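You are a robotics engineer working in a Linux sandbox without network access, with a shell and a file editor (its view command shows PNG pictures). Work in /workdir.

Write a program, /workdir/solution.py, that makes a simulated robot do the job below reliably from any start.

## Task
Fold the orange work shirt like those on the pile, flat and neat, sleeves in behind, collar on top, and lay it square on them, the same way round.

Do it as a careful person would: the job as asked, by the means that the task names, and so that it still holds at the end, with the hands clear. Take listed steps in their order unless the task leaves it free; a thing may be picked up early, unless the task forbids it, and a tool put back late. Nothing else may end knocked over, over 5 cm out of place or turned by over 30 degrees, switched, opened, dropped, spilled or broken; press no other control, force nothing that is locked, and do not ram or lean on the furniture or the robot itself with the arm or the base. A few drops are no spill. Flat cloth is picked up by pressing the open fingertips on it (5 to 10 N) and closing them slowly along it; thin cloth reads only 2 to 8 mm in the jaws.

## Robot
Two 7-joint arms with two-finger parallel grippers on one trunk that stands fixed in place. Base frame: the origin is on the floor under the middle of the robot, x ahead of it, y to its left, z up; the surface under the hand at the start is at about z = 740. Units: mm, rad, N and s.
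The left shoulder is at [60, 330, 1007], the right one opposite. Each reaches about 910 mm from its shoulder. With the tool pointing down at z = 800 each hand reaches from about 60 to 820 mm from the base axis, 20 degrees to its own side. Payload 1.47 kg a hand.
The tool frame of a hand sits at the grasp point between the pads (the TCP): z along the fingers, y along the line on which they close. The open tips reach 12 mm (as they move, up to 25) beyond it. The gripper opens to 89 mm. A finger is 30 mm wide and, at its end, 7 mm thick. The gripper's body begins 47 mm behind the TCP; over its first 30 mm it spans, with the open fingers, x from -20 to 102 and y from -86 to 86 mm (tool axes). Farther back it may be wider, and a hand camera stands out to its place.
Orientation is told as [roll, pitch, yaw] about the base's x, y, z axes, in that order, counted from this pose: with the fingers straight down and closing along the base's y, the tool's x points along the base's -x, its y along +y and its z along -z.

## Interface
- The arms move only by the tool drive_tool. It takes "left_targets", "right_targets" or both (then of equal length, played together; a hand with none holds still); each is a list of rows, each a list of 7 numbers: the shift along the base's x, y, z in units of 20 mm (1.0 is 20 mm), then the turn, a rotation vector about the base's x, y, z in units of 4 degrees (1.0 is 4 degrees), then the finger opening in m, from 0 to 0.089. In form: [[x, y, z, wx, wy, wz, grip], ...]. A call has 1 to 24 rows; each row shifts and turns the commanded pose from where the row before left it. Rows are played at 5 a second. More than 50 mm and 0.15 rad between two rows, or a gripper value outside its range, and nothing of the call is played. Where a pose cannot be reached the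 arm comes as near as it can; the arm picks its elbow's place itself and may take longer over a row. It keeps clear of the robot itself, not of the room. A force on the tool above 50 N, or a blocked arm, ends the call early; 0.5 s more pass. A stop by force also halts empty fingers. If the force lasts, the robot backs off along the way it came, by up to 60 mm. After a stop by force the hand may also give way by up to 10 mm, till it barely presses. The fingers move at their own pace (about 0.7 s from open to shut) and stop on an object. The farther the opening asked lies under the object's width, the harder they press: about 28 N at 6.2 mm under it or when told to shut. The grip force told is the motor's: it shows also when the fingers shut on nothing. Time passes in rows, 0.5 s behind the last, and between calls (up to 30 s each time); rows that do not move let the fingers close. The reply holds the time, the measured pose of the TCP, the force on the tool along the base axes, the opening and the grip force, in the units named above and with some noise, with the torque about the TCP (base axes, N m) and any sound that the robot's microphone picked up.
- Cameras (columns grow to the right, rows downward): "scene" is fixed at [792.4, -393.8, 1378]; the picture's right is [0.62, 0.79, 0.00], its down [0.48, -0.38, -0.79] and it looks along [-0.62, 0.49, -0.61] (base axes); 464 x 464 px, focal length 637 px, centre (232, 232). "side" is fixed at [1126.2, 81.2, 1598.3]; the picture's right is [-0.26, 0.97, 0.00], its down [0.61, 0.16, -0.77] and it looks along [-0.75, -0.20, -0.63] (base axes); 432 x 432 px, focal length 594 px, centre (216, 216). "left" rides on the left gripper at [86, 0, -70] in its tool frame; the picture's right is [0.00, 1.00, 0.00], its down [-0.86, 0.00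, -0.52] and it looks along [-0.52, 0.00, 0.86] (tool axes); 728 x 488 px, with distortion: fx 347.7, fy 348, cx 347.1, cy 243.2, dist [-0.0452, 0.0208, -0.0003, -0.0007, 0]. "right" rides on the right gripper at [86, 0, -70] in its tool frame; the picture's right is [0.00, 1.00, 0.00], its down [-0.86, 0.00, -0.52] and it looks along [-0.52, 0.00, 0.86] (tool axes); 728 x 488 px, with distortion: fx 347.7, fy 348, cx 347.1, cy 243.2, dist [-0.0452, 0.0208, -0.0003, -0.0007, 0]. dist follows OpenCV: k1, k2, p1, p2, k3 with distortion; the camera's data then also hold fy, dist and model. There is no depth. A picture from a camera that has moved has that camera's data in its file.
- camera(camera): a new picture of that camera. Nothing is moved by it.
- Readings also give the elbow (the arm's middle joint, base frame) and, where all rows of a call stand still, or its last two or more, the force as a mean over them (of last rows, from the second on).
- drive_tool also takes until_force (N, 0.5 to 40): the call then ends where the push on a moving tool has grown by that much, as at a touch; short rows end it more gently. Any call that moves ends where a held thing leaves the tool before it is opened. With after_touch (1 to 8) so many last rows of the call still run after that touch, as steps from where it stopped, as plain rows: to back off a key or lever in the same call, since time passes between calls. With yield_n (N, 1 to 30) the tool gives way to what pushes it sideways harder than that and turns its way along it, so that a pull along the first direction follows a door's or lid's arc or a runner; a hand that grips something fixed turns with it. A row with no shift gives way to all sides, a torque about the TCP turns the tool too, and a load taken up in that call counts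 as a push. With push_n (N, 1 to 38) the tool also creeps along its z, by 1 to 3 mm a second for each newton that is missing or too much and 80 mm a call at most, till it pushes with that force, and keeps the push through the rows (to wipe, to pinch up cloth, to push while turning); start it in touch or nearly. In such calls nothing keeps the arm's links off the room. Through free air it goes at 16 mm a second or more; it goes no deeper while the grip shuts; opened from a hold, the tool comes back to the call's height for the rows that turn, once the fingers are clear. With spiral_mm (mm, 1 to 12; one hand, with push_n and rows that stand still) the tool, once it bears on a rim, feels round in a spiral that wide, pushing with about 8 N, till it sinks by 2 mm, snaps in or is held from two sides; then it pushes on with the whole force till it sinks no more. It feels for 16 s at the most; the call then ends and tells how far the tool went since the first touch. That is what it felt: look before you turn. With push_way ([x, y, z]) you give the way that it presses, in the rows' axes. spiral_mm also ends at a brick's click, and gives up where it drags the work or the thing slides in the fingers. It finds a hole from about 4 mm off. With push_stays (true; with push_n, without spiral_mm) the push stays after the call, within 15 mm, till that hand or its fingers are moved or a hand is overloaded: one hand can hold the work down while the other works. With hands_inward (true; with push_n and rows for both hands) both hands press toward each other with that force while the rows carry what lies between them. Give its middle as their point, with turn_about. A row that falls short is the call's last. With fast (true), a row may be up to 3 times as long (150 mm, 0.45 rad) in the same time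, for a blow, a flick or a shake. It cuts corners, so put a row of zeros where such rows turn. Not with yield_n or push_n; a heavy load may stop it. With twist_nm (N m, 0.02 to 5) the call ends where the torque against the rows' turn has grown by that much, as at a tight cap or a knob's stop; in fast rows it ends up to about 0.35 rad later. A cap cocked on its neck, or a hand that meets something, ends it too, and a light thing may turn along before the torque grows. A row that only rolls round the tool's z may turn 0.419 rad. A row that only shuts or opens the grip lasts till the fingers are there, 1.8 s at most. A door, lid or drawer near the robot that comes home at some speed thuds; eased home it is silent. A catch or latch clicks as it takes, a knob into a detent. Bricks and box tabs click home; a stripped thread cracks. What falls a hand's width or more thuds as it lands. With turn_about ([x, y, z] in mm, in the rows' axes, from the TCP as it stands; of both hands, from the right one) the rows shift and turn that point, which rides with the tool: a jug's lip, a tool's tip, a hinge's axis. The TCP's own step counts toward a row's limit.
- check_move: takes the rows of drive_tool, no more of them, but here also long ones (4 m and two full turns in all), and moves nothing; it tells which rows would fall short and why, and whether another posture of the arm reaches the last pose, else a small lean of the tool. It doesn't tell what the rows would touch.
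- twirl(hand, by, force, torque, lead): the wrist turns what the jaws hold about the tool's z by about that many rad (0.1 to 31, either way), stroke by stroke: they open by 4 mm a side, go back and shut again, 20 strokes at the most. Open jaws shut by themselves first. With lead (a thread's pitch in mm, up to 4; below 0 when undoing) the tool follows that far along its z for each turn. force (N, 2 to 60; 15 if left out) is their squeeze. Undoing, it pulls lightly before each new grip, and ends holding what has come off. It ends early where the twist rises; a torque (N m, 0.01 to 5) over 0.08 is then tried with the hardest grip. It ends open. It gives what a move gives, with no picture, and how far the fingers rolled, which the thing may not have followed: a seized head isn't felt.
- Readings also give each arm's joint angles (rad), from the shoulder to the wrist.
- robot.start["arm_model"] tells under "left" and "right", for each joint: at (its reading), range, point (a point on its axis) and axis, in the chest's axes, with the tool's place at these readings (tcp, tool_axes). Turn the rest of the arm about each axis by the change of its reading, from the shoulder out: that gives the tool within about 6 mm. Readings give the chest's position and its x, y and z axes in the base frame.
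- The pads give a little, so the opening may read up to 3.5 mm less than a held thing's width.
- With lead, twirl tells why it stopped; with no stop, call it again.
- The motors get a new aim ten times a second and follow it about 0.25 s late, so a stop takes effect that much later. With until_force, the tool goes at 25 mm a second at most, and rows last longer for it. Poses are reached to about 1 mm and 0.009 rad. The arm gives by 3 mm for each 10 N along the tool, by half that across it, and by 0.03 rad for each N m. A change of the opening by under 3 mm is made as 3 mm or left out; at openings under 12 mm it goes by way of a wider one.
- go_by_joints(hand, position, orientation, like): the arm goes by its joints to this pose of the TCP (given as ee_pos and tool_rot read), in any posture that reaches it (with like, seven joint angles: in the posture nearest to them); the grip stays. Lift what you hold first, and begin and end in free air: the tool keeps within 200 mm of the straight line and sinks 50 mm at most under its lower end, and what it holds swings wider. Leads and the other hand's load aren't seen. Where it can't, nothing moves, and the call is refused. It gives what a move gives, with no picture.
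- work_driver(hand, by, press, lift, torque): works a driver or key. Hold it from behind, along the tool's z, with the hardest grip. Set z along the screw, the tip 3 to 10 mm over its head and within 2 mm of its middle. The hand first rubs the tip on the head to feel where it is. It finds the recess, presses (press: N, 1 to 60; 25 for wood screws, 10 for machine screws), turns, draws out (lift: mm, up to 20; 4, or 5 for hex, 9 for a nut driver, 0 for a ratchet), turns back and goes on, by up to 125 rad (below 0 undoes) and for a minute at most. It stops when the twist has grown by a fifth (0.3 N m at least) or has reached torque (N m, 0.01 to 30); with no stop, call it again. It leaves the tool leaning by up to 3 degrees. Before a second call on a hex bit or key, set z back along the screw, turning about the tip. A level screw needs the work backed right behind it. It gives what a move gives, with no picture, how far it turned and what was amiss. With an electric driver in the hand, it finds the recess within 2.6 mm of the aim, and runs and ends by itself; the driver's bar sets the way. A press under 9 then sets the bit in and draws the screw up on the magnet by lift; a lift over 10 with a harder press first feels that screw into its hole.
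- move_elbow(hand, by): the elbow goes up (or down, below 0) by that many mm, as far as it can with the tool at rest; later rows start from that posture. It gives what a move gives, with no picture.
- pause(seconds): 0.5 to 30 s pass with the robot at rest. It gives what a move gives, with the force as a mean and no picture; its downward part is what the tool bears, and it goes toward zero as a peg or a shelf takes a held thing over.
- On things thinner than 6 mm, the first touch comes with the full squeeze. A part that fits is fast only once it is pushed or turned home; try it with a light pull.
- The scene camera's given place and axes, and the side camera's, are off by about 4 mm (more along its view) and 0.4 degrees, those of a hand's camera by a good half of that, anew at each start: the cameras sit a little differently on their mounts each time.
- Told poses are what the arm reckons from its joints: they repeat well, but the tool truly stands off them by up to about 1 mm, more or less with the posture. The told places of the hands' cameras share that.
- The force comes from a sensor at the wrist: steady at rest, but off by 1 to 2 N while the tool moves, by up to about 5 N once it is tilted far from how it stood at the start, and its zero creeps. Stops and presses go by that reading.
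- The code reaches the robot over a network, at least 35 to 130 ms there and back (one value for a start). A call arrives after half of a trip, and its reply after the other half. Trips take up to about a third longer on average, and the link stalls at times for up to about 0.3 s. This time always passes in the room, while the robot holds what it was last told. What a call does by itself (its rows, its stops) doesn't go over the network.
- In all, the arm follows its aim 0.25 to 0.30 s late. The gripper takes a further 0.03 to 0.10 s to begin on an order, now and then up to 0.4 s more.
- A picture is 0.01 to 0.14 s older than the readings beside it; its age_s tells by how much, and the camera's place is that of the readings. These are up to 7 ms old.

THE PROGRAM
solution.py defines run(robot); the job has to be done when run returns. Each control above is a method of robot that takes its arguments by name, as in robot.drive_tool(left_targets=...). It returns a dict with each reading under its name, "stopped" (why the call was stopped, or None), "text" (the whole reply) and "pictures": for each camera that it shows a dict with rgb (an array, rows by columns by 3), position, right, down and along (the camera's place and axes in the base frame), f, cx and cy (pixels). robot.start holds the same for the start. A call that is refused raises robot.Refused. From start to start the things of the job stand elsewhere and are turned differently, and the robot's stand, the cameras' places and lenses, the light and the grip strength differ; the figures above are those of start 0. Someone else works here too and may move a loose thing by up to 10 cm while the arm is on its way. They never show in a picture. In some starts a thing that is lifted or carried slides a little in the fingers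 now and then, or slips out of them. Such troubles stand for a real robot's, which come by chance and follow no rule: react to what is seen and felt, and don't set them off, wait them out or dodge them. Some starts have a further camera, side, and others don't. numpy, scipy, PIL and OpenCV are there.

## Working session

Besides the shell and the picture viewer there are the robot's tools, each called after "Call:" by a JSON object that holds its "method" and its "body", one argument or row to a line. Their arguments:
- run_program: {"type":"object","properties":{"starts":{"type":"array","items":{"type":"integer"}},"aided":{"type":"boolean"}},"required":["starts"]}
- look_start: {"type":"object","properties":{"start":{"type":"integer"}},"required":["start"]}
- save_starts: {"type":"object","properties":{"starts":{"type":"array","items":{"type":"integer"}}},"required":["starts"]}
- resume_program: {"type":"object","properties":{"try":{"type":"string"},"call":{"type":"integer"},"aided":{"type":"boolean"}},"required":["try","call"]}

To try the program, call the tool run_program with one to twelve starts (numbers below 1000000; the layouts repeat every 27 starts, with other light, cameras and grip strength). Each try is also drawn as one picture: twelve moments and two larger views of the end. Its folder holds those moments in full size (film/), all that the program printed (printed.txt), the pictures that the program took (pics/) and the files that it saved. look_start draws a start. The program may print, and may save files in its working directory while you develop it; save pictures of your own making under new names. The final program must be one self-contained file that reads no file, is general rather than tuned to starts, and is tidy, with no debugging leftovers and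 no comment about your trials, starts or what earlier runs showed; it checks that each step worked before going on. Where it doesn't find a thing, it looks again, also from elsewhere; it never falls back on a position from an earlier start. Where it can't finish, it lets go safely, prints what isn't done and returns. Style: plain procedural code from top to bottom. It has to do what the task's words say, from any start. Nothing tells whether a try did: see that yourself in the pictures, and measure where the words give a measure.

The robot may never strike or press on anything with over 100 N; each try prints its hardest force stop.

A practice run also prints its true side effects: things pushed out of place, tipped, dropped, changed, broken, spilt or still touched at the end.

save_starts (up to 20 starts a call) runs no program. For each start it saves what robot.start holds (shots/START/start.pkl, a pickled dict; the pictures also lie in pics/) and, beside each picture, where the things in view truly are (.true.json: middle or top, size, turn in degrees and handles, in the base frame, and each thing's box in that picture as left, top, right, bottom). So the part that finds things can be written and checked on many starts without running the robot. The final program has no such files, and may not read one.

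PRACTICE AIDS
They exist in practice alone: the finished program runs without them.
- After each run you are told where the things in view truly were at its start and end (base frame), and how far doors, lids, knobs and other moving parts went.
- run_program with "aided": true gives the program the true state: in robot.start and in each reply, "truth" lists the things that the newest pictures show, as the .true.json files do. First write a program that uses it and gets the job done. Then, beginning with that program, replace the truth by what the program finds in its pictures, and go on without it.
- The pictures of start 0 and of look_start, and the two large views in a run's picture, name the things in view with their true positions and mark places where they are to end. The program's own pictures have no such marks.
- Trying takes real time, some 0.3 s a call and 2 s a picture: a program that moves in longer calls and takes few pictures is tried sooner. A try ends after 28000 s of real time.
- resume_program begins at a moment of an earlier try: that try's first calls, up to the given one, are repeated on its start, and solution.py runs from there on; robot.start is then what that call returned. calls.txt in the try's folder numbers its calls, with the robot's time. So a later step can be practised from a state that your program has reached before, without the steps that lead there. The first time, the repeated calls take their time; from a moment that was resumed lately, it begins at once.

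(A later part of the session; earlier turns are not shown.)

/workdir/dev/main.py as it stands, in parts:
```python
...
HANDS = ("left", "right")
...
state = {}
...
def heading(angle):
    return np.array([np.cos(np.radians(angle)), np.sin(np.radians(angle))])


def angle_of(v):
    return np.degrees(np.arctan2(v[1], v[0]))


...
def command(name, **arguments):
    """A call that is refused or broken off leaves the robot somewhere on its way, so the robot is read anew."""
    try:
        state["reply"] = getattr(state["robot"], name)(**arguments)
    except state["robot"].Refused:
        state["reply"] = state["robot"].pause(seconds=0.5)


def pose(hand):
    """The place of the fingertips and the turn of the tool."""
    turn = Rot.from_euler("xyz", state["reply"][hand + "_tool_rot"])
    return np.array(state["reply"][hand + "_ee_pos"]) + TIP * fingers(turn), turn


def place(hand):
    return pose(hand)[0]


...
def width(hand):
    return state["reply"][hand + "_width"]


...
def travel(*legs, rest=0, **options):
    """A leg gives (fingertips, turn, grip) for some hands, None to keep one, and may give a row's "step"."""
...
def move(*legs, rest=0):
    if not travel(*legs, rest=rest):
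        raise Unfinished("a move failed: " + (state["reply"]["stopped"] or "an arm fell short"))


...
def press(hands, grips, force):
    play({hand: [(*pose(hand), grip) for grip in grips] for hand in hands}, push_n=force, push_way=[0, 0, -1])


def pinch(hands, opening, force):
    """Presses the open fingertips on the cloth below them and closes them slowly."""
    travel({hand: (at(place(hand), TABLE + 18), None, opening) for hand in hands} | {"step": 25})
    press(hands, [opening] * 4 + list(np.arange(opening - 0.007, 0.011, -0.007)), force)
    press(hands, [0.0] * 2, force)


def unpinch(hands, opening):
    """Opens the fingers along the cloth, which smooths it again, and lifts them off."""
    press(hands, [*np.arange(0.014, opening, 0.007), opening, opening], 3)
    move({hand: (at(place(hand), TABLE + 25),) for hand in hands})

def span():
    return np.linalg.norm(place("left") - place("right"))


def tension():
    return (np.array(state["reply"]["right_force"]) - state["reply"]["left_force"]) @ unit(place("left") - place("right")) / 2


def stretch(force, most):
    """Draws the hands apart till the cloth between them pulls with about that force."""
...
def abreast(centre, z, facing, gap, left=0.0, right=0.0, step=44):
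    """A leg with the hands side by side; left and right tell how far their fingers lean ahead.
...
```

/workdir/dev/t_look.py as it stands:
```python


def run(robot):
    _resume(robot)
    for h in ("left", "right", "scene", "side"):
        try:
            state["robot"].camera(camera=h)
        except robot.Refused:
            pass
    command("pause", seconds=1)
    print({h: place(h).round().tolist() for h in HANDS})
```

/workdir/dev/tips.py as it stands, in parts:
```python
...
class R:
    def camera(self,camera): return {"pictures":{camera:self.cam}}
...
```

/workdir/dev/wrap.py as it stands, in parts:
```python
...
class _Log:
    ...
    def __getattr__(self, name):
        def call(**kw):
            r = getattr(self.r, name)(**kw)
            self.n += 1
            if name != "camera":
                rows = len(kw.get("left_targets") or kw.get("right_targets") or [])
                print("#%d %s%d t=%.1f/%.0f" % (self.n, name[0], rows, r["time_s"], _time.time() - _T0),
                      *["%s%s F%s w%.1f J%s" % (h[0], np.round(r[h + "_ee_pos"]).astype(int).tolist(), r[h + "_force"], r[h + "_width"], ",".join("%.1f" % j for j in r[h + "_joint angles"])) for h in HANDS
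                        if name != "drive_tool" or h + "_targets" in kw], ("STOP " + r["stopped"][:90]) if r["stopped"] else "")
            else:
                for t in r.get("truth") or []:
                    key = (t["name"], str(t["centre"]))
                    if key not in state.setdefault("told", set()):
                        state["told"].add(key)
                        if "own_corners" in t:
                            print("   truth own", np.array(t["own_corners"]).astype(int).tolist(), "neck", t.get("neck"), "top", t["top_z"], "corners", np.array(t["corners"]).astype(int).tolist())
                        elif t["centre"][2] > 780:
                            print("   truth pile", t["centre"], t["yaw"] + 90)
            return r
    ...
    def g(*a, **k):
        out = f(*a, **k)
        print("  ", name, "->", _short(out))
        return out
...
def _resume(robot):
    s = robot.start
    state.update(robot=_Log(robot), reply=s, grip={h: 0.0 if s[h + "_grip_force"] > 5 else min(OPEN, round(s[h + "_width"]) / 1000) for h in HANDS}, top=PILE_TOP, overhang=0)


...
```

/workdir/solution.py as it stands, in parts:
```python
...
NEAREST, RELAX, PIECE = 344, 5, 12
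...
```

View /tmp/a.png

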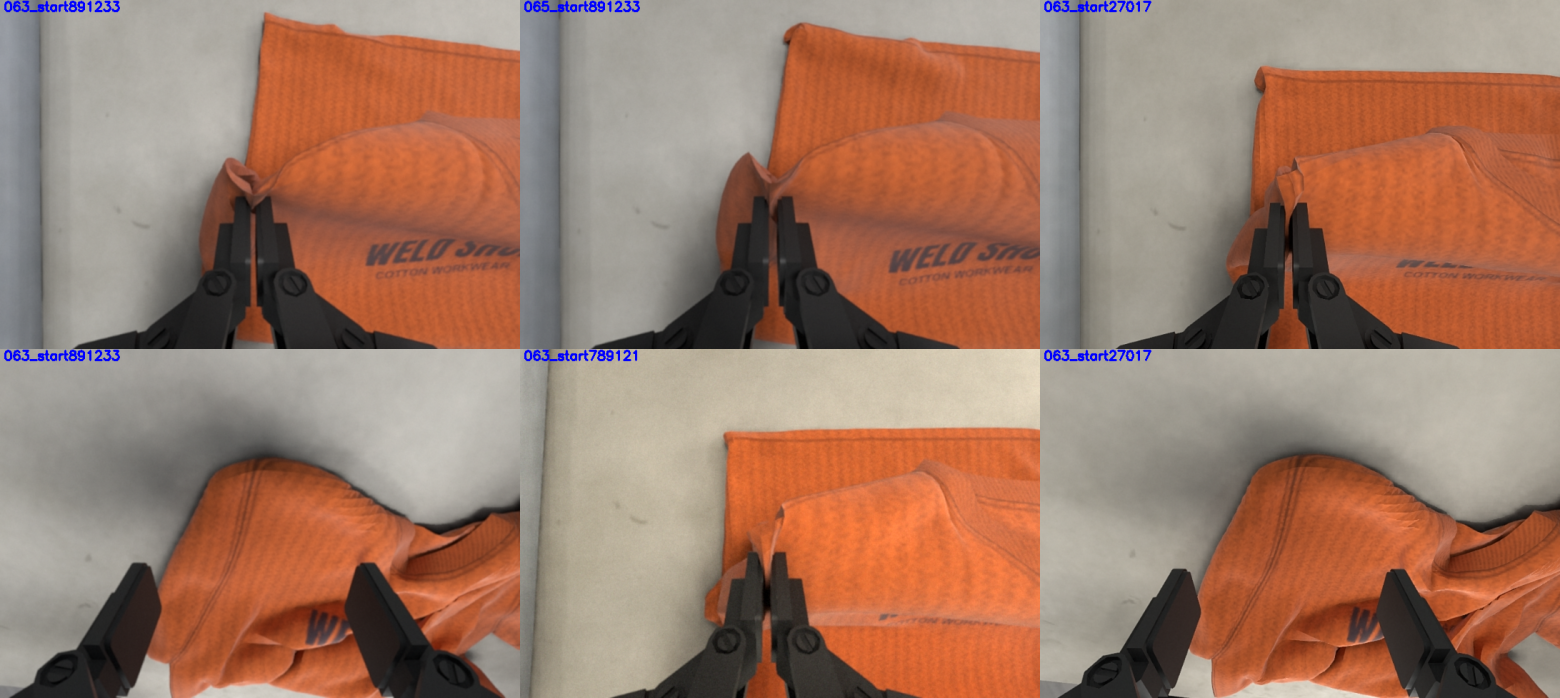

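```bash
cd /workdir && cat dev/main.py dev/wrap.py dev/t_look.py > solution.py
```

```text
(no output)
```

Call:
{"method": "resume_program", "body": {
  "try": "063_start891233",
  "call": 23
}}

```text
start 891233: the program ran to its end; ended at 40 s after 5 calls; force stops 0; side effects: wear tee is still touched; picture: runs/066_start891233/film.png
truly, at the start (base frame, mm): orange work shirt middle [488.0, 48.0, 759.0], its own corners (two of the hem, then the upper outer ends) [[419.0, 288.0, 742.0], [396.0, -158.0, 745.0], [567.0, -135.0, 741.0], [516.0, 246.0, 741.0]], the middle of its top edge [594.0, 22.0, 742.0], 37% lying open; folded orange work shirt middle [473.0, -483.0, 789.0], turned -75.0 degrees; folded orange work shirt middle [479.0, -478.0, 769.0], turned -74.0 degrees; folded orange work shirt middle [476.0, -482.0, 749.0], turned -77.0 degrees
truly, at the end (base frame, mm): orange work shirt middle [521.0, -77.0, 1138.0], its own corners (two of the hem, then the upper outer ends) [[726.0, -84.0, 766.0], [277.0, -66.0, 814.0], [312.0, -72.0, 1236.0], [723.0, -165.0, 1243.0]], the middle of its top edge [532.0, -137.0, 1338.0], 12% lying open
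#5 p0 t=40.2/32 l[713, -85, 1379] F[-1.9, 0.6, -0.1] w4.4 J0.1,0.7,1.0,0.8,-1.0,0.6,-0.7 r[336, -85, 1395] F[0.8, -1.3, -1.3] w2.8 J0.4,-0.2,0.2,1.0,0.1,1.9,2.3 
{'left': [733.0, -99.0, 1372.0], 'right': [344.0, -79.0, 1372.0]}
```

```bash
cd /workdir && python3 - <<'EOF'
import cv2,numpy as np,glob
def L(d,n):
    f=sorted(x for x in glob.glob(d+'/pics/*%s*.png'%n) if '/000' not in x)
    if not f: return np.zeros((268,400,3),np.uint8)
    o=cv2.imread(f[-1]); cv2.putText(o,d[5:]+' '+n,(5,20),0,.7,(255,0,0),2); return cv2.resize(o,(400,268 if n!='scene' else 400),interpolation=cv2.INTER_AREA)
D=['runs/060_start27012','runs/066_start891233','runs/061_start27017','runs/062_start789121']
cv2.imwrite('/tmp/a.png',np.hstack([np.vstack([L(d,n) for n in ('right','left','scene')]) for d in D]))
EOF
```

```text
(no output)
```

View /tmp/a.png

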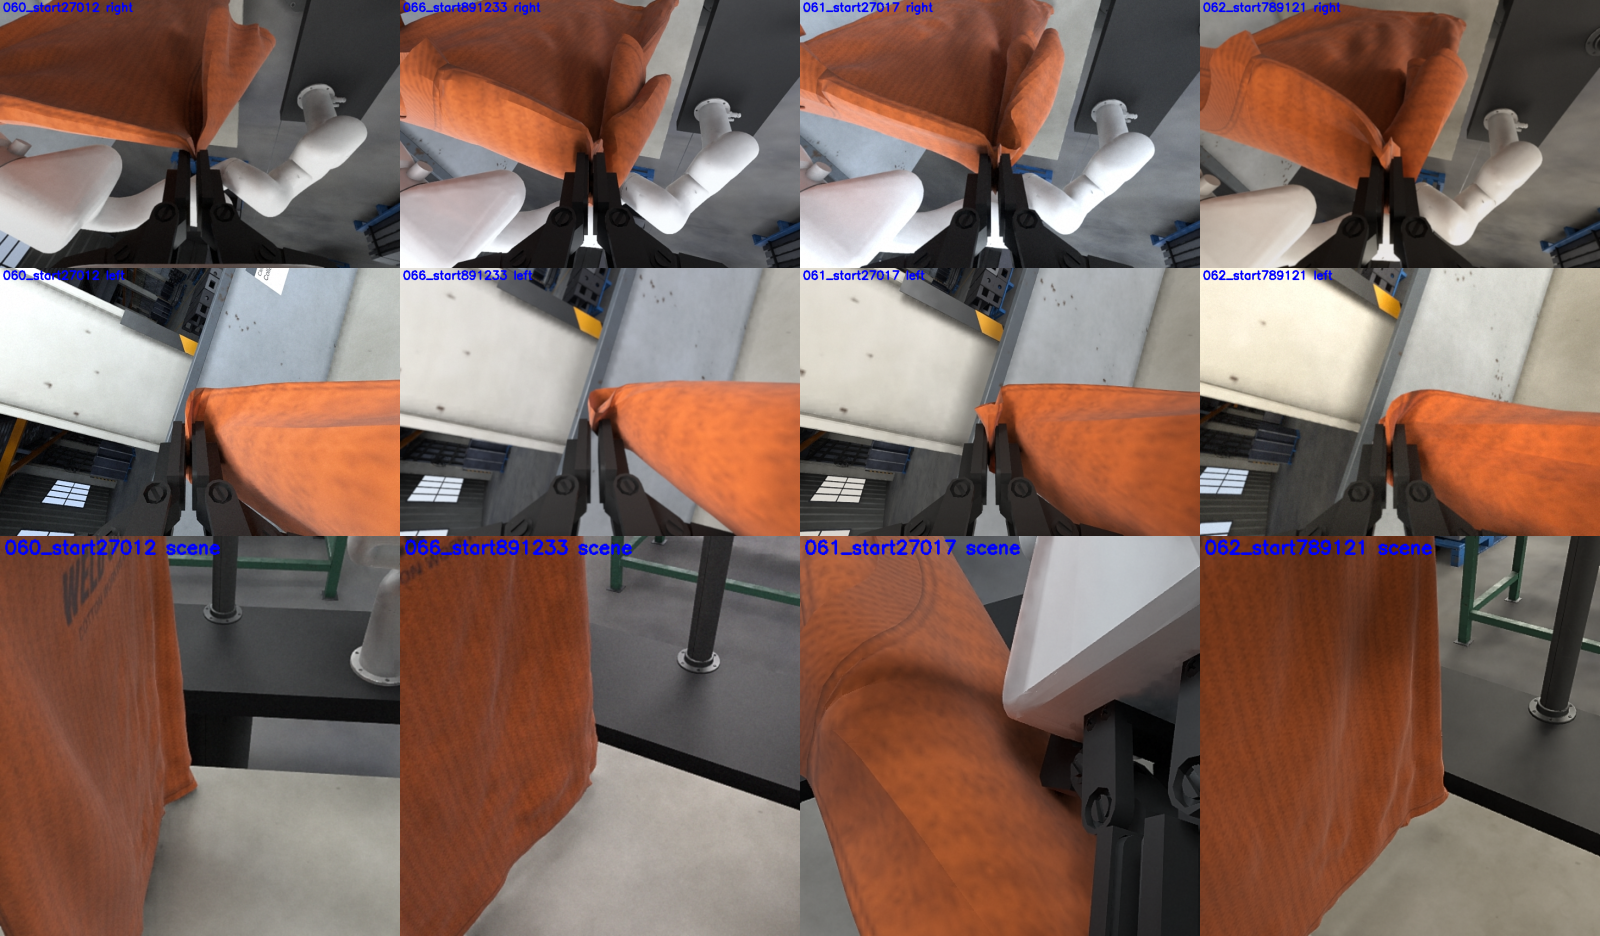

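```bash
cd /workdir && cat > dev/t_when.py <<'EOF'


def run(robot):
    _resume(robot)

    def snap():
        for h in HANDS:
            state["robot"].camera(camera=h)
    yaw = angle_of(pose("left")[1].apply([-1, 0, 0]))
    snap()
    move({hand: (place(hand) + [-20, 0, 80],) for hand in HANDS}, rest=1)
    snap()
    centre, gap = (place("left") + place("right"))[:2] / 2, span() + 40
    farther = np.clip((NEAREST - 300) / 95, 0, 1)
    crease, facing = np.array([533 + 54 * farther, 326]), -90 - 6 * farther

    def laying(left_of_crease, z, gap, left, right, step):
        return abreast(crease - left_of_crease * heading(facing), z, facing, gap, left, right, step)
    move(abreast(centre - [50, 0], 975, yaw - 15, gap - 20))
    snap()
    move(abreast(np.array([500, 0]), 1315, -55, gap))
    snap()
    move(laying(-415, 1372, gap, 0, 0, 44), rest=1)
    snap()
    command("move_elbow", hand="left", by=-25)
    stretch(tension() + 1.8, 35)
    print(span())
    snap()
EOF
cat > dev/seq.py <<'EOF'
import cv2,numpy as np,glob,sys
rows=[]
for d in sys.argv[1:]:
  for n in ('left','right'):
    F=sorted(x for x in glob.glob(d+'/pics/*%s*.png'%n) if '/000' not in x)
    o=np.hstack([cv2.imread(f)[110:370,222:482] for f in F[:6]]); cv2.putText(o,d[5:]+' '+n,(5,20),0,.6,(255,0,0),2); rows.append(o)
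cv2.imwrite('/tmp/a.png',np.vstack(rows))
EOF
(cat dev/main.py dev/wrap.py; echo "NEAREST = 344"; cat dev/t_when.py) > solution.py
```

```text
(no output)
```

Call:
{"method": "resume_program", "body": {
  "try": "063_start891233",
  "call": 16
}}

```text
start 891233: the program ran to its end; ended at 41 s after 20 calls; force stops 0; side effects: none; picture: runs/067_start891233/film.png
truly, at the start (base frame, mm): orange work shirt middle [488.0, 48.0, 759.0], its own corners (two of the hem, then the upper outer ends) [[419.0, 288.0, 742.0], [396.0, -158.0, 745.0], [567.0, -135.0, 741.0], [516.0, 246.0, 741.0]], the middle of its top edge [594.0, 22.0, 742.0], 37% lying open; folded orange work shirt middle [473.0, -483.0, 789.0], turned -75.0 degrees; folded orange work shirt middle [479.0, -478.0, 769.0], turned -74.0 degrees; folded orange work shirt middle [476.0, -482.0, 749.0], turned -77.0 degrees
truly, at the end (base frame, mm): orange work shirt middle [565.0, 70.0, 760.0], its own corners (two of the hem, then the upper outer ends) [[428.0, 290.0, 745.0], [425.0, -155.0, 749.0], [636.0, 4.0, 741.0], [665.0, 135.0, 772.0]], the middle of its top edge [679.0, 145.0, 747.0], 32% lying open
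#3 d3 t=28.3/229 l[598, 204, 842] F[-0.3, 0.1, -0.2] w5.2 J0.2,0.4,0.0,1.9,0.0,0.9,0.5 r[667, -108, 842] F[-0.1, 0.2, 0.1] w6.4 J0.3,0.7,0.0,1.4,-0.0,1.0,0.1 
#6 d5 t=30.8/298 l[588, 217, 1000] F[-0.2, -0.1, -0.6] w4.8 J0.2,0.2,0.0,1.7,-0.0,1.2,0.2 r[577, -122, 1000] F[-0.4, 0.1, 0.2] w6.4 J0.4,0.3,0.0,1.6,-0.0,1.3,0.4 
#9 d10 t=33.4/357 l[633, 108, 1335] F[-0.3, 0.2, 0.4] w5.6 J0.2,0.2,0.2,0.9,-0.1,1.3,-0.6 r[351, -106, 1339] F[-0.1, -0.3, 0.1] w6.4 J0.5,-0.1,0.2,1.0,0.0,2.1,1.6 
#12 d8 t=35.7/376 l[698, -84, 1380] F[-0.5, 0.2, 0.2] w5.6 J0.4,0.5,0.3,0.9,-0.2,0.5,-0.9 r[351, -85, 1396] F[-0.5, -0.9, -0.1] w6.4 J0.4,-0.1,0.2,0.9,0.0,2.0,2.3 
#15 m0 t=37.4/382 l[698, -84, 1380] F[-0.6, 0.4, 0.3] w5.6 J0.1,0.7,1.1,0.8,-1.0,0.7,-0.7 r[351, -85, 1396] F[-0.3, -0.9, -0.4] w6.4 J0.4,-0.1,0.2,0.9,0.0,2.0,2.3 
#16 d2 t=38.3/383 l[704, -84, 1379] F[-0.8, 0.3, 0.3] w5.6 J0.1,0.7,1.1,0.8,-1.0,0.6,-0.7 r[345, -85, 1396] F[-0.7, -1.0, -0.5] w6.4 J0.4,-0.1,0.2,0.9,0.0,2.0,2.3 
#17 d2 t=40.0/385 l[710, -84, 1379] F[-0.6, 0.3, 0.1] w5.6 J0.1,0.7,1.1,0.8,-1.0,0.6,-0.7 r[338, -85, 1396] F[-0.3, -0.7, -0.5] w6.4 J0.4,-0.1,0.2,0.9,0.0,2.0,2.3 
#18 d2 t=41.0/386 l[715, -84, 1378] F[-0.6, 0.5, 0.2] w5.6 J0.1,0.7,1.0,0.8,-1.0,0.6,-0.7 r[333, -85, 1397] F[-0.8, -1.1, -0.3] w6.4 J0.4,-0.1,0.2,0.9,0.0,2.0,2.3 
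395.16603034565867
```

Call:
{"method": "resume_program", "body": {
  "try": "063_start27017",
  "call": 16
}}

```text
start 27017: the program ran to its end; ended at 43 s after 19 calls; force stops 0; side effects: wear tee is still touched; picture: runs/068_start27017/film.png
truly, at the start (base frame, mm): orange work shirt middle [488.0, 48.0, 759.0], its own corners (two of the hem, then the upper outer ends) [[419.0, 288.0, 742.0], [396.0, -158.0, 745.0], [567.0, -135.0, 741.0], [516.0, 246.0, 741.0]], the middle of its top edge [594.0, 22.0, 742.0], 37% lying open
truly, at the end (base frame, mm): orange work shirt middle [534.0, -71.0, 1147.0], its own corners (two of the hem, then the upper outer ends) [[758.0, -55.0, 791.0], [301.0, -16.0, 811.0], [349.0, -97.0, 1238.0], [764.0, -128.0, 1254.0]], the middle of its top edge [536.0, -142.0, 1328.0], 15% lying open
#3 d3 t=29.9/269 l[591, 206, 844] F[0.2, 0.0, 0.1] w4.0 J0.2,0.4,0.0,1.9,-0.0,0.8,0.5 r[665, -110, 840] F[0.0, 0.2, -0.3] w3.2 J0.3,0.7,0.0,1.4,-0.0,1.0,0.1 
#6 d5 t=32.3/305 l[583, 220, 998] F[-0.3, 0.1, -0.1] w4.0 J0.2,0.2,0.1,1.7,-0.0,1.2,0.2 r[573, -124, 1000] F[-0.1, 0.3, -0.4] w3.2 J0.4,0.3,0.0,1.6,-0.0,1.3,0.4 
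#9 d10 t=35.2/348 l[633, 110, 1336] F[-0.7, -0.1, -0.5] w4.0 J0.2,0.2,0.2,0.9,-0.1,1.3,-0.6 r[347, -106, 1340] F[0.0, 0.3, -0.4] w3.2 J0.5,-0.1,0.2,1.0,0.0,2.1,1.6 
#12 d8 t=38.4/384 l[701, -85, 1380] F[-0.6, 0.2, -0.3] w4.0 J0.4,0.5,0.3,0.9,-0.3,0.5,-0.9 r[350, -85, 1395] F[0.6, 0.0, -0.7] w2.8 J0.4,-0.1,0.2,0.9,0.0,2.0,2.3 
#15 m0 t=40.3/407 l[701, -85, 1380] F[-0.4, -0.1, -0.6] w4.0 J0.4,0.5,0.3,0.9,-0.3,0.5,-0.9 r[350, -85, 1395] F[0.6, -0.1, -0.7] w2.8 J0.4,-0.1,0.2,0.9,0.0,2.0,2.3 
#16 d2 t=42.0/430 l[706, -85, 1380] F[-1.2, 0.2, -0.4] w4.0 J0.4,0.5,0.3,0.9,-0.3,0.5,-0.9 r[344, -84, 1395] F[1.2, -0.2, -1.0] w2.8 J0.4,-0.1,0.2,0.9,0.0,2.0,2.3 
#17 d2 t=43.0/442 l[709, -85, 1380] F[-1.9, 0.2, -0.3] w4.0 J0.4,0.5,0.3,0.9,-0.3,0.5,-0.9 r[340, -84, 1395] F[2.0, -0.2, -0.9] w3.2 J0.4,-0.1,0.2,0.9,0.0,2.0,2.3 
382.63447145384276
```

```bash
cd /workdir && python3 dev/seq.py runs/067_* runs/068_*
```

```text
(no output)
```

View /tmp/a.png

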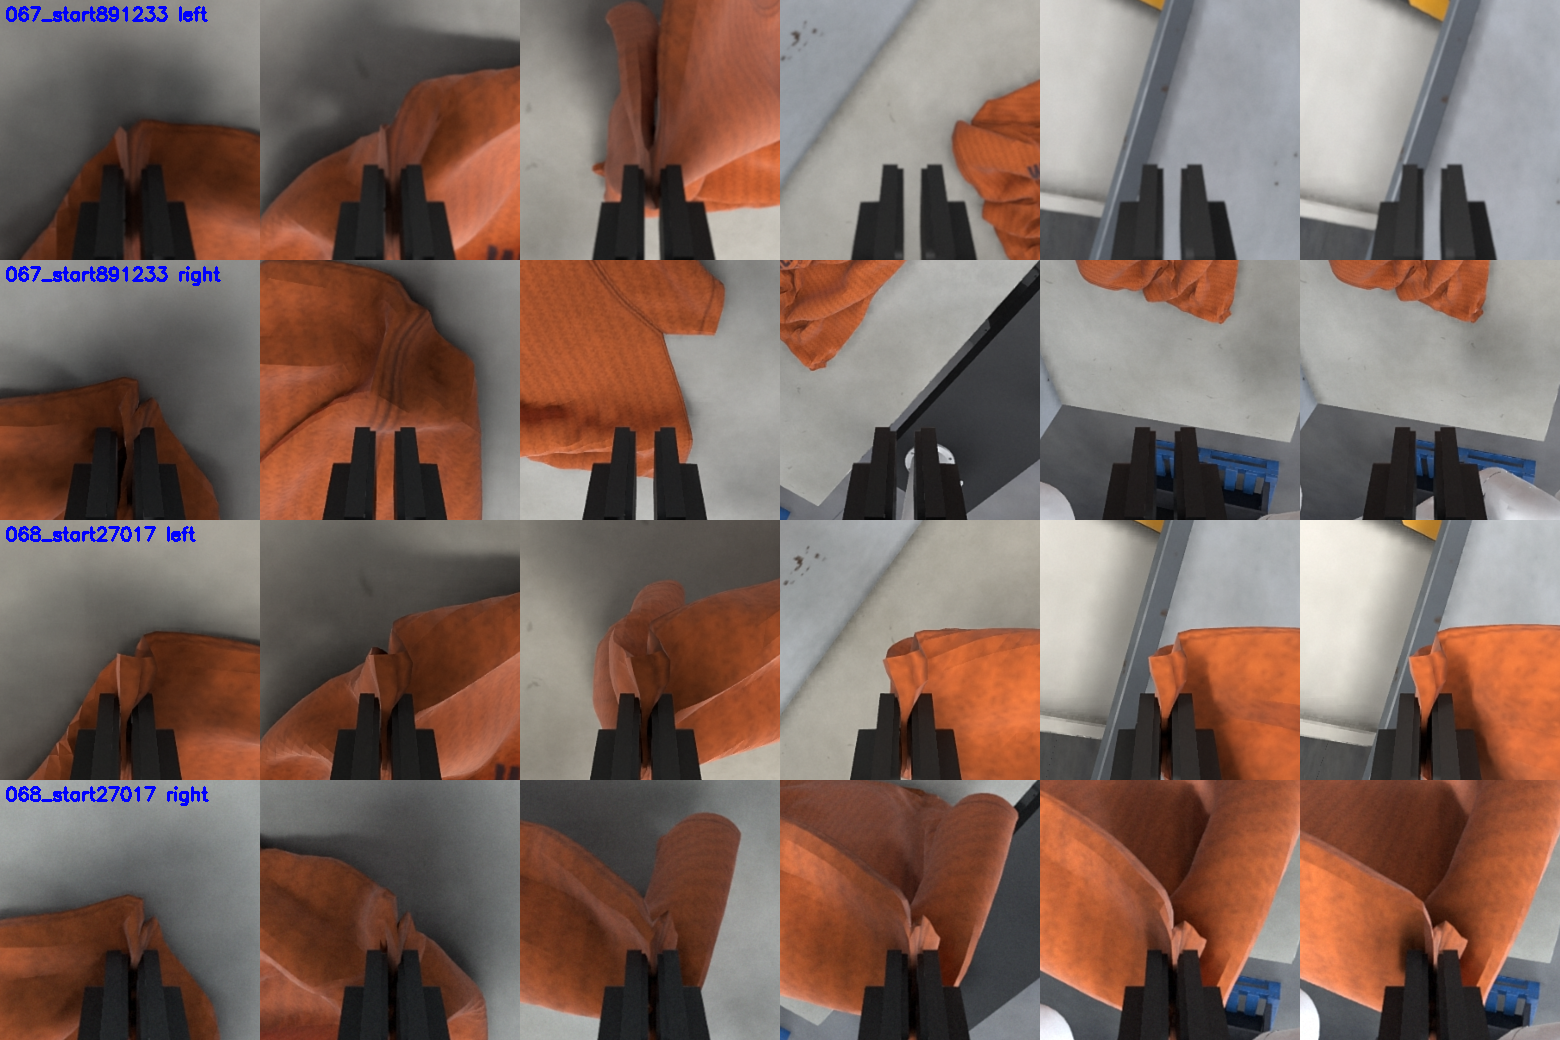

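```bash
cd /workdir && cat > dev/t_gf.py <<'EOF'


def run(robot):
    _resume(robot)

    def tell(tag):
        r = state["reply"]
        print(tag, r["time_s"], [(r[h + "_width"], r[h + "_grip_force"], r[h + "_force"][2], r[h + "_ee_pos"][2]) for h in HANDS])
    print(robot.start.get("text"))
    tell("start")
    state["grip"] = dict.fromkeys(HANDS, 0.0)
    command("pause", seconds=0.5); tell("pause")
    travel({hand: (None, None, 0.0) for hand in HANDS}); tell("row")
    for dz in (2, 2, 3, 5):
        travel({hand: (place(hand) + [0, 0, dz],) for hand in HANDS}); tell("up")
EOF
cat dev/main.py dev/wrap.py dev/t_gf.py > solution.py
```

```text
(no output)
```

Call:
{"method": "resume_program", "body": {
  "try": "063_start891233",
  "call": 16
}}

```text
start 891233: the program ran to its end; ended at 32 s after 6 calls; force stops 0; side effects: wear tee is still touched; picture: runs/069_start891233/film.png
truly, at the start (base frame, mm): orange work shirt middle [488.0, 48.0, 759.0], its own corners (two of the hem, then the upper outer ends) [[419.0, 288.0, 742.0], [396.0, -158.0, 745.0], [567.0, -135.0, 741.0], [516.0, 246.0, 741.0]], the middle of its top edge [594.0, 22.0, 742.0], 37% lying open; folded orange work shirt middle [473.0, -483.0, 789.0], turned -75.0 degrees; folded orange work shirt middle [479.0, -478.0, 769.0], turned -74.0 degrees; folded orange work shirt middle [476.0, -482.0, 749.0], turned -77.0 degrees
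truly, at the end (base frame, mm): orange work shirt middle [492.0, 47.0, 758.0], its own corners (two of the hem, then the upper outer ends) [[419.0, 288.0, 742.0], [396.0, -158.0, 745.0], [571.0, -135.0, 741.0], [522.0, 243.0, 741.0]], the middle of its top edge [627.0, 29.0, 742.0], 38% lying open; folded orange work shirt middle [479.0, -478.0, 769.0], turned -74.0 degrees; folded orange work shirt middle [473.0, -483.0, 789.0], turned -75.0 degrees; folded orange work shirt middle [476.0, -482.0, 749.0], turned -77.0 degrees
time_s: 27.0
left_ee_pos: [619.9, 203.3, 767.6]
left_tool_rot: [0.005, 0.005, -2.911]
left_force: [-0.5, 0.5, 7.0]
left_mean force: [-0.5, 0.54, 6.96]
left_wrist_torque: [0.03, -0.01, 0.0]
left_width: 5.2
left_grip_force: 4.6
left_joint angles: [0.218, 0.609, 0.005, 1.803, -0.002, 0.723, 0.452]
left_elbow: [266.0, 284.0, 1216.9]
right_ee_pos: [688.8, -107.6, 767.6]
right_tool_rot: [-0.01, 0.007, -2.909]
right_force: [-1.0, 0.9, 6.9]
right_mean force: [-1.06, 0.93, 6.91]
right_wrist_torque: [0.01, -0.05, 0.0]
right_width: 5.6
right_grip_force: 2.6
right_joint angles: [0.312, 0.913, 0.037, 1.264, -0.023, 0.958, 0.117]
right_elbow: [310.0, -247.1, 1144.7]
left joints allow a turn about the tool's z of: [4.014, -3.142]
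right joints allow a turn about the tool's z of: [3.316, -3.491]
chest position: [-0.3, 0.1, 1007.0]
chest axes: [[1.0, 0.0, 0.0003], [0.0, 1.0, 0.0], [-0.0003, 0.0, 1.0]]
start 27.0 [(5.2, 4.6, 7.0, 767.6), (5.6, 2.6, 6.9, 767.6)]
#1 p0 t=28.1/65 l[620, 203, 768] F[-0.5, 0.6, 6.8] w5.2 J0.2,0.6,0.0,1.8,-0.0,0.7,0.5 r[689, -108, 768] F[-1.0, 1.0, 6.9] w5.6 J0.3,0.9,0.0,1.3,-0.0,1.0,0.1 
pause 28.1 [(5.2, 4.5, 6.8, 767.6), (5.6, 2.2, 6.9, 767.6)]
#2 d1 t=28.8/72 l[620, 203, 768] F[-0.6, 0.4, 6.8] w5.2 J0.2,0.6,0.0,1.8,-0.0,0.7,0.5 r[689, -108, 768] F[-1.0, 0.9, 6.9] w5.6 J0.3,0.9,0.0,1.3,-0.0,1.0,0.1 
row 28.8 [(5.2, 4.8, 6.8, 767.6), (5.6, 2.0, 6.9, 767.6)]
#3 d1 t=30.1/84 l[620, 203, 768] F[0.6, 0.3, 4.1] w5.2 J0.2,0.6,0.0,1.8,-0.0,0.7,0.5 r[688, -108, 768] F[0.1, 0.7, 4.7] w2.8 J0.3,0.9,0.0,1.3,-0.0,1.0,0.1 
up 30.1 [(5.2, 4.6, 4.1, 767.8), (2.8, 22.8, 4.7, 767.6)]
#4 d1 t=30.9/92 l[619, 203, 768] F[0.2, -0.3, 2.5] w5.2 J0.2,0.6,0.0,1.8,-0.0,0.7,0.5 r[687, -108, 768] F[0.3, 0.8, 3.0] w2.8 J0.3,0.9,0.0,1.3,-0.0,1.0,0.1 
up 30.9 [(5.2, 4.2, 2.5, 767.8), (2.8, 23.2, 3.0, 767.9)]
#5 d1 t=31.6/98 l[618, 204, 769] F[0.1, -0.2, 0.5] w5.2 J0.2,0.6,0.0,1.8,0.0,0.7,0.5 r[687, -108, 768] F[0.4, 0.1, 1.3] w2.8 J0.3,0.9,0.0,1.3,-0.0,1.0,0.1 
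up 31.6 [(5.2, 4.6, 0.5, 768.8), (2.8, 22.7, 1.3, 768.5)]
#6 d1 t=32.4/109 l[618, 204, 774] F[-0.2, 0.2, -0.1] w5.2 J0.2,0.6,0.0,1.8,0.0,0.7,0.5 r[686, -108, 773] F[-0.1, 0.0, 0.0] w2.8 J0.3,0.9,0.0,1.3,-0.0,1.0,0.1 
up 32.4 [(5.2, 4.7, -0.1, 774.2), (2.8, 22.8, 0.0, 773.4)]
```

Call:
{"method": "resume_program", "body": {
  "try": "063_start27017",
  "call": 16
}}

```text
start 27017: the program ran to its end; ended at 33 s after 6 calls; force stops 0; side effects: wear tee is still touched; picture: runs/070_start27017/film.png
truly, at the start (base frame, mm): orange work shirt middle [488.0, 48.0, 759.0], its own corners (two of the hem, then the upper outer ends) [[419.0, 288.0, 742.0], [396.0, -158.0, 745.0], [567.0, -135.0, 741.0], [516.0, 246.0, 741.0]], the middle of its top edge [594.0, 22.0, 742.0], 37% lying open
truly, at the end (base frame, mm): orange work shirt middle [493.0, 46.0, 759.0], its own corners (two of the hem, then the upper outer ends) [[419.0, 288.0, 742.0], [396.0, -158.0, 745.0], [570.0, -135.0, 741.0], [523.0, 241.0, 741.0]], the middle of its top edge [627.0, 27.0, 742.0], 37% lying open; folded orange work shirt middle [479.0, -478.0, 769.0], turned -74.0 degrees; folded orange work shirt middle [473.0, -483.0, 789.0], turned -75.0 degrees; folded orange work shirt middle [476.0, -482.0, 749.0], turned -77.0 degrees
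time_s: 27.8
left_ee_pos: [613.1, 205.5, 768.4]
left_tool_rot: [-0.005, 0.011, -2.911]
left_force: [0.6, 0.6, 7.2]
left_mean force: [0.39, 0.53, 7.01]
left_wrist_torque: [0.01, 0.05, 0.01]
left_width: 4.0
left_grip_force: 7.0
left_joint angles: [0.209, 0.586, 0.016, 1.838, -0.028, 0.709, 0.473]
left_elbow: [260.9, 286.0, 1221.9]
right_ee_pos: [687.0, -107.8, 767.0]
right_tool_rot: [-0.002, 0.011, -2.909]
right_force: [-0.4, 0.7, 7.4]
right_mean force: [-0.52, 0.64, 7.29]
right_wrist_torque: [0.03, 0.03, -0.01]
right_width: 3.2
right_grip_force: 25.0
right_joint angles: [0.316, 0.904, 0.035, 1.283, -0.033, 0.946, 0.126]
right_elbow: [309.0, -247.1, 1146.9]
left joints allow a turn about the tool's z of: [4.014, -3.142]
right joints allow a turn about the tool's z of: [3.316, -3.491]
chest position: [-0.1, 0.0, 1006.8]
chest axes: [[1.0, 0.0, 0.0003], [0.0, 1.0, 0.0], [-0.0003, 0.0, 1.0]]
start 27.8 [(4.0, 7.0, 7.2, 768.4), (3.2, 25.0, 7.4, 767.0)]
#1 p0 t=28.9/60 l[613, 206, 768] F[0.4, 0.5, 7.3] w4.0 J0.2,0.6,0.0,1.8,-0.0,0.7,0.5 r[687, -108, 767] F[-0.5, 0.7, 7.2] w3.2 J0.3,0.9,0.0,1.3,-0.0,0.9,0.1 
pause 28.9 [(4.0, 7.4, 7.3, 768.4), (3.2, 24.4, 7.2, 767.0)]
#2 d1 t=29.6/66 l[613, 206, 768] F[0.4, 0.6, 7.1] w4.0 J0.2,0.6,0.0,1.8,-0.0,0.7,0.5 r[687, -108, 767] F[-0.4, 0.6, 7.3] w3.2 J0.3,0.9,0.0,1.3,-0.0,0.9,0.1 
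row 29.6 [(4.0, 6.6, 7.1, 768.4), (3.2, 24.9, 7.3, 767.0)]
#3 d1 t=30.4/73 l[613, 205, 769] F[0.8, 0.3, 4.7] w4.0 J0.2,0.6,0.0,1.8,-0.0,0.7,0.5 r[687, -108, 767] F[0.5, 0.8, 4.8] w3.2 J0.3,0.9,0.0,1.3,-0.0,0.9,0.1 
up 30.4 [(4.0, 7.3, 4.7, 768.6), (3.2, 25.1, 4.8, 767.1)]
#4 d1 t=31.2/81 l[612, 205, 769] F[0.5, 0.3, 2.8] w4.0 J0.2,0.6,0.0,1.8,-0.0,0.7,0.5 r[686, -108, 767] F[0.6, 0.3, 2.7] w3.2 J0.3,0.9,0.0,1.3,-0.0,1.0,0.1 
up 31.2 [(4.0, 7.5, 2.8, 768.9), (3.2, 25.1, 2.7, 767.3)]
#5 d1 t=31.9/88 l[611, 205, 771] F[-0.2, 0.0, 0.4] w4.0 J0.2,0.6,0.0,1.8,-0.0,0.7,0.5 r[685, -109, 769] F[0.2, 0.0, 0.4] w3.2 J0.3,0.9,0.0,1.3,-0.0,1.0,0.1 
up 31.9 [(4.0, 6.7, 0.4, 770.6), (3.2, 24.9, 0.4, 768.6)]
#6 d1 t=32.7/96 l[611, 206, 775] F[-0.1, 0.1, 0.0] w4.0 J0.2,0.6,0.0,1.8,-0.0,0.7,0.5 r[684, -109, 774] F[0.0, 0.0, -0.1] w3.2 J0.3,0.9,0.0,1.3,-0.0,1.0,0.1 
up 32.7 [(4.0, 7.1, 0.0, 775.3), (3.2, 25.1, -0.1, 773.5)]
```

```bash
cd /workdir && sed -i 's/grip={h: 0.0 if s\[h + "_grip_force"\] > 5 else/grip={h: 0.0 if s[h + "_width"] < 12 else/; s/"%s%s F%s w%.1f J%s" % (h\[0\], np.round(r\[h + "_ee_pos"\]).astype(int).tolist(), r\[h + "_force"\], r\[h + "_width"\],/"%s%s F%s w%.1f g%.0f J%s" % (h[0], np.round(r[h + "_ee_pos"]).astype(int).tolist(), r[h + "_force"], r[h + "_width"], r[h + "_grip_force"],/' dev/wrap.py && grep -n "g%.0f\|_width\"\] < 12" dev/wrap.py | cut -c1-80; cat > dev/t_gf.py <<'EOF'


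def run(robot):
    _resume(robot)
    state["robot"] = robot

    def tell(tag):
        r = state["reply"]
        print(tag, r["time_s"], [(r[h + "_width"], r[h + "_grip_force"], r[h + "_force"][2], r[h + "_ee_pos"][2]) for h in HANDS], r["stopped"] or "")
    tell("start")
    def row(g, n=1, **k):
        command("drive_tool", **{h + "_targets": [[0, 0, 0, 0, 0, 0, g]] * n for h in HANDS}, **k); tell("grip %s x%d" % (g, n))
    TEST
EOF
(cat dev/main.py dev/wrap.py; sed 's/TEST/row(0.0, 10); row(0.001); row(0.0); row(0.003); row(0.0); row(0.006); row(0.0); row(0.009); row(0.0); row(0.013); row(0.0)/' dev/t_gf.py) > solution.py
```

```text
19:                      *["%s%s F%s w%.1f g%.0f J%s" % (h[0], np.round(r[h + "_
69:    state.update(robot=_Log(robot), reply=s, grip={h: 0.0 if s[h + "_width"] 
```

Call:
{"method": "resume_program", "body": {
  "try": "063_start891233",
  "call": 16
}}

```text
start 891233: the program ran to its end; ended at 54 s after 11 calls; force stops 0; side effects: wear tee is still touched; picture: runs/071_start891233/film.png
truly, at the start (base frame, mm): orange work shirt middle [488.0, 48.0, 759.0], its own corners (two of the hem, then the upper outer ends) [[419.0, 288.0, 742.0], [396.0, -158.0, 745.0], [567.0, -135.0, 741.0], [516.0, 246.0, 741.0]], the middle of its top edge [594.0, 22.0, 742.0], 37% lying open; folded orange work shirt middle [473.0, -483.0, 789.0], turned -75.0 degrees; folded orange work shirt middle [479.0, -478.0, 769.0], turned -74.0 degrees; folded orange work shirt middle [476.0, -482.0, 749.0], turned -77.0 degrees
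truly, at the end (base frame, mm): orange work shirt middle [493.0, 47.0, 758.0], its own corners (two of the hem, then the upper outer ends) [[419.0, 288.0, 742.0], [396.0, -158.0, 745.0], [572.0, -135.0, 741.0], [523.0, 241.0, 741.0]], the middle of its top edge [627.0, 29.0, 742.0], 37% lying open; folded orange work shirt middle [479.0, -478.0, 769.0], turned -74.0 degrees; folded orange work shirt middle [473.0, -483.0, 789.0], turned -75.0 degrees; folded orange work shirt middle [476.0, -482.0, 749.0], turned -77.0 degrees
start 27.0 [(5.2, 4.6, 7.0, 767.6), (5.6, 2.6, 6.9, 767.6)] 
grip 0.0 x10 29.6 [(5.2, 4.5, 6.7, 767.6), (5.6, 2.2, 6.9, 767.6)] 
grip 0.001 x1 35.1 [(5.2, 4.8, 6.9, 767.6), (5.6, 2.0, 7.0, 767.6)] 
grip 0.0 x1 40.7 [(5.2, 4.4, 7.1, 767.6), (5.6, 2.3, 7.0, 767.6)] 
grip 0.003 x1 42.5 [(4.8, 6.2, 2.5, 768.0), (3.2, 16.0, 2.6, 767.9)] 
grip 0.0 x1 43.5 [(4.0, 23.0, 2.6, 767.9), (3.2, 15.4, 2.4, 767.9)] 
grip 0.006 x1 44.7 [(14.0, 0.0, 1.8, 768.5), (4.8, 1.9, 2.6, 768.3)] 
grip 0.0 x1 50.3 [(5.2, 5.5, 1.7, 768.2), (3.2, 22.8, 2.8, 768.2)] 
grip 0.009 x1 51.2 [(8.4, 0.1, 2.8, 768.2), (8.4, 0.1, 3.0, 768.4)] 
grip 0.0 x1 52.2 [(4.4, 17.2, 2.4, 768.0), (3.2, 16.0, 2.3, 768.1)] 
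grip 0.013 x1 53.1 [(13.2, 0.0, 2.0, 768.4), (13.2, 0.1, 3.1, 768.3)] 
grip 0.0 x1 54.1 [(4.0, 22.5, 1.9, 768.0), (3.2, 22.6, 2.6, 768.1)]
```

```bash
cd /workdir && (cat dev/main.py dev/wrap.py; sed 's/TEST/[(row(0.009), row(0.0)) for _ in range(6)]/' dev/t_gf.py) > solution.py
```

```text
(no output)
```

Call:
{"method": "resume_program", "body": {
  "try": "063_start891233",
  "call": 16
}}

```text
start 891233: the program ran to its end; ended at 46 s after 12 calls; force stops 0; side effects: wear tee is still touched; picture: runs/072_start891233/film.png
truly, at the start (base frame, mm): orange work shirt middle [488.0, 48.0, 759.0], its own corners (two of the hem, then the upper outer ends) [[419.0, 288.0, 742.0], [396.0, -158.0, 745.0], [567.0, -135.0, 741.0], [516.0, 246.0, 741.0]], the middle of its top edge [594.0, 22.0, 742.0], 37% lying open; folded orange work shirt middle [473.0, -483.0, 789.0], turned -75.0 degrees; folded orange work shirt middle [479.0, -478.0, 769.0], turned -74.0 degrees; folded orange work shirt middle [476.0, -482.0, 749.0], turned -77.0 degrees
truly, at the end (base frame, mm): orange work shirt middle [493.0, 47.0, 758.0], its own corners (two of the hem, then the upper outer ends) [[419.0, 288.0, 742.0], [396.0, -158.0, 745.0], [572.0, -135.0, 741.0], [523.0, 241.0, 741.0]], the middle of its top edge [627.0, 29.0, 742.0], 37% lying open; folded orange work shirt middle [479.0, -478.0, 769.0], turned -74.0 degrees; folded orange work shirt middle [473.0, -483.0, 789.0], turned -75.0 degrees; folded orange work shirt middle [476.0, -482.0, 749.0], turned -77.0 degrees
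start 27.0 [(5.2, 4.6, 7.0, 767.6), (5.6, 2.6, 6.9, 767.6)] 
grip 0.009 x1 28.5 [(8.4, 0.1, 2.0, 768.0), (8.0, 0.4, 2.4, 768.1)] 
grip 0.0 x1 29.4 [(4.0, 23.1, 2.3, 767.8), (2.8, 22.9, 2.5, 767.9)] 
grip 0.009 x1 30.6 [(8.4, 0.2, 2.6, 767.8), (10.0, 0.0, 2.9, 768.1)] 
grip 0.0 x1 36.1 [(4.4, 16.9, 2.3, 767.7), (3.6, 8.7, 2.4, 767.9)] 
grip 0.009 x1 37.3 [(8.8, 0.4, 2.2, 767.9), (9.2, 0.0, 2.8, 768.1)] 
grip 0.0 x1 38.6 [(4.4, 15.2, 2.2, 767.7), (3.2, 22.9, 2.6, 768.1)] 
grip 0.009 x1 39.6 [(8.8, 0.4, 2.7, 767.8), (8.4, 0.5, 2.6, 768.1)] 
grip 0.0 x1 40.5 [(4.4, 15.0, 2.3, 767.6), (3.2, 15.0, 2.4, 767.9)] 
grip 0.009 x1 41.8 [(8.8, 0.7, 2.3, 767.9), (8.8, 0.2, 2.8, 768.1)] 
grip 0.0 x1 43.3 [(4.4, 14.3, 2.3, 767.7), (3.2, 22.7, 2.9, 767.9)] 
grip 0.009 x1 44.4 [(8.8, 0.2, 1.4, 768.1), (8.8, 0.6, 3.0, 768.1)] 
grip 0.0 x1 45.9 [(4.4, 14.5, 1.8, 767.8), (3.2, 22.9, 3.1, 767.9)]
```

```bash
cd /workdir && cat > dev/wid2.py <<'EOF'
import sys,re,glob
for f in sorted(sum((glob.glob(p+'/log.txt') for p in sys.argv[1:]),[])):
    t=open(f).read()
    if t.count('measure_half')<2 or 'measure_folded' not in t: continue
    s=t[t.index('measure_half',t.index('measure_half')+20):t.index('measure_folded')]
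    W=re.findall(r' l\[.*?w([\d.]+)(?: g(\d+))?.* r\[.*?w([\d.]+)(?: g(\d+))?',s)
    W=[w for w in W if float(w[0])<13 and float(w[2])<13]
    def short(i):
        o=[]
        for k,w in enumerate(W):
            if not o or abs(float(w[i])-o[-1][1])>0.5 or (w[i+1] and abs(int(w[i+1])-int(o[-1][2]))>5): o.append((k,float(w[i]),w[i+1]))
        return ' '.join('%d:%.1f%s'%(k,w,'/'+g if g else '') for k,w,g in o)
    print('%-16s L %-34s R %-34s %s'%(f.split('/')[1],short(0),short(2),re.search(r'measure_folded -> (.*)',t).group(1)))
EOF
python3 dev/wid2.py 'runs/047*' 'runs/05*' 'runs/063*'
```

```text
047_start120     L 0:12.2 1:6.8 6:6.1                 R 0:12.9 1:7.1                       [[6, 0, 14, 6], 3.5, 143.0]
047_start135     L 0:10.5 1:6.1 3:5.2                 R 0:9.7 1:7.1                        [[2, 9, 8, 5], -5.5, 146.1]
047_start143     L 0:12.9 1:8.4 7:7.6                 R 0:12.0 1:7.3 2:6.7                 [[-1, -2, 13, 3], 4.0, 143.4]
047_start146     L 0:6.8 1:5.2                        R 0:7.5 2:6.8                        [[4, 2, 16, 4], -5.0, 144.0]
047_start147     L 0:12.0 1:5.2 8:4.4                 R 0:12.0 1:6.5                       [[12, 6, 12, 6], 0.1, 141.0]
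047_start148     L 0:11.2 1:7.3 7:6.7                 R 0:10.4 1:6.7                       [[8, 7, 12, 2], 1.7, 144.0]
047_start154     L 0:10.8 1:4.3                       R 0:11.2 1:6.8                       [[-2, 6, 14, 0], 0.8, 141.7]
047_start160     L 0:10.9 1:7.3 2:6.7                 R 0:10.9 1:7.3 2:6.7                 [[1, 4, 14, 2], 2.9, 144.0]
047_start174     L 0:11.6 1:7.2                       R 0:11.6 1:6.8 6:6.0                 [[8, 2, 14, 6], -2.0, 144.0]
050_start162     L 0:11.2 1:7.2 2:6.5 9:5.5           R 0:11.5 1:8.0 4:7.2                 [[-2, 1, 10, 6], -7.4, 149.0]
050_start163     L 0:11.2 1:7.1                       R 0:11.2 1:7.1                       [[6, 9, 10, 0], 1.1, 147.0]
050_start164     L 0:12.8 1:8.0                       R 0:12.1 1:7.7 3:7.1                 [[15, 5, 14, 9], -2.5, 146.1]
050_start165     L 0:11.7 1:7.5 3:6.9 7:6.3           R 0:10.5 1:6.9 2:6.3                 [[7, 7, 14, 2], -0.3, 145.0]
050_start166     L 0:11.9 1:6.8 8:6.1                 R 0:10.9 1:6.5                       [[5, 1, 14, 3], -0.8, 143.0]
050_start167     L 0:9.7 1:6.4                        R 0:11.2 1:6.9                       [[9, 1, 14, 3], 0.7, 146.9]
050_start168     L 0:12.3 1:7.5 7:6.8                 R 0:12.3 1:7.5 7:6.8                 [[17, 6, 10, 4], 0.2, 149.0]
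050_start169     L 0:11.6 1:8.0 7:7.2                 R 0:12.4 1:7.6 2:6.8                 [[3, 6, 12, 3], -4.2, 145.0]
050_start170     L 0:12.0 1:6.8                       R 0:11.2 1:6.8                       [[1, 4, 8, 5], 2.0, 140.7]
050_start171     L 0:8.4 1:7.2                        R 0:7.2                              [[-2, 5, 14, 3], -3.6, 144.0]
050_start185     L 0:10.8 1:6.9 6:6.3                 R 0:10.5 1:7.2                       [[13, 4, 13, 3], 4.3, 145.7]
050_start201     L 0:11.6 1:7.1 7:6.5                 R 0:11.2 1:7.5                       [[5, 9, 4, 2], 0.1, 149.0]
055_start27017   L 0:10.8 1:7.2 9:6.4                 R 0:11.2 1:8.0 3:7.2                 [[-6, 1, 14, -2], -0.7, [-6, 146]]
055_start891233  L 0:12.4 1:8.4 3:7.6                 R 0:11.6 1:6.8                       [[-2, 1, 14, 4], -3.0, [-2, 145]]
063_start27012   L 0:12.8 1:7.7 4:7.0                 R 0:12.8 1:7.0 6:6.4                 [[2, 6, 12, 0], 4.0, [0, 140]]
063_start27017   L 0:11.6 1:7.2 7:6.4                 R 0:10.8 1:7.6                       [[2, 3, 12, 1], 2.3, [-4, 144]]
063_start54000   L 0:10.8 1:8.0 8:7.3                 R 0:11.2 1:7.3 3:6.6                 [[4, 0, 14, 9], -4.5, [-1, 144]]
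063_start54002   L 0:10.4 1:7.1 9:6.4                 R 0:9.9 1:6.9                        [[4, 8, 16, 6], 5.5, [-6, 143]]
063_start54004   L 0:11.2 1:7.2 7:6.4                 R 0:10.4 1:7.5 4:6.8                 [[7, 1, 16, 7], -3.7, [-2, 142]]
063_start54006   L 0:12.5 1:6.1 3:5.1 7:4.5           R 0:11.2 1:7.0                       [[-6, -4, 15, 3], -10.4, [-5, 156]]
063_start54009   L 0:12.8 1:7.7 7:7.1                 R 0:12.4 1:7.1                       [[2, 1, 14, 4], -9.1, [0, 144]]
063_start54013   L 0:7.1                              R 0:7.8 1:7.1                        [[-5, 2, 18, 2], -1.8, [-5, 142]]
063_start54015   L 0:7.3 3:6.5                        R 0:8.1 3:7.3                        [[-4, 4, 16, 2], 4.0, [4, 146]]
063_start54020   L 0:10.5 1:6.8                       R 0:11.9 1:7.5 7:6.8 9:7.5           [[1, -2, 14, 5], -2.4, [-4, 143]]
063_start789121  L 0:10.8 1:6.5 2:5.9 7:5.2           R 0:11.2 1:6.8                       [[13, 1, 12, 9], -5.4, [-18, 135]]
063_start891233  L 0:12.4 1:6.8                       R 0:10.0 1:6.0                       [[-5, -4, 12, 2], -12.1, [-6, 148]]
```

```bash
cd /workdir && python3 - <<'EOF'
s=open('dev/main.py').read()
old='''    press(hands, [0.0] * 2, force)
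'''
new='''    press(hands, [0.0] * 2, force)
    for _ in range(3):      # fingers that have stalled short of the full squeeze ease off and shut again
        weak = [hand for hand in hands if state["reply"][hand + "_grip_force"] < 12]
        if weak:
            travel({hand: (None, None, (width(hand) + 4) / 1000) for hand in weak})
            travel({hand: (None, None, 0.0) for hand in weak})
'''
assert s.count(old)==1
open('dev/main.py','w').write(s.replace(old,new))
EOF
cat dev/main.py dev/wrap.py > solution.py
```

```text
(no output)
```

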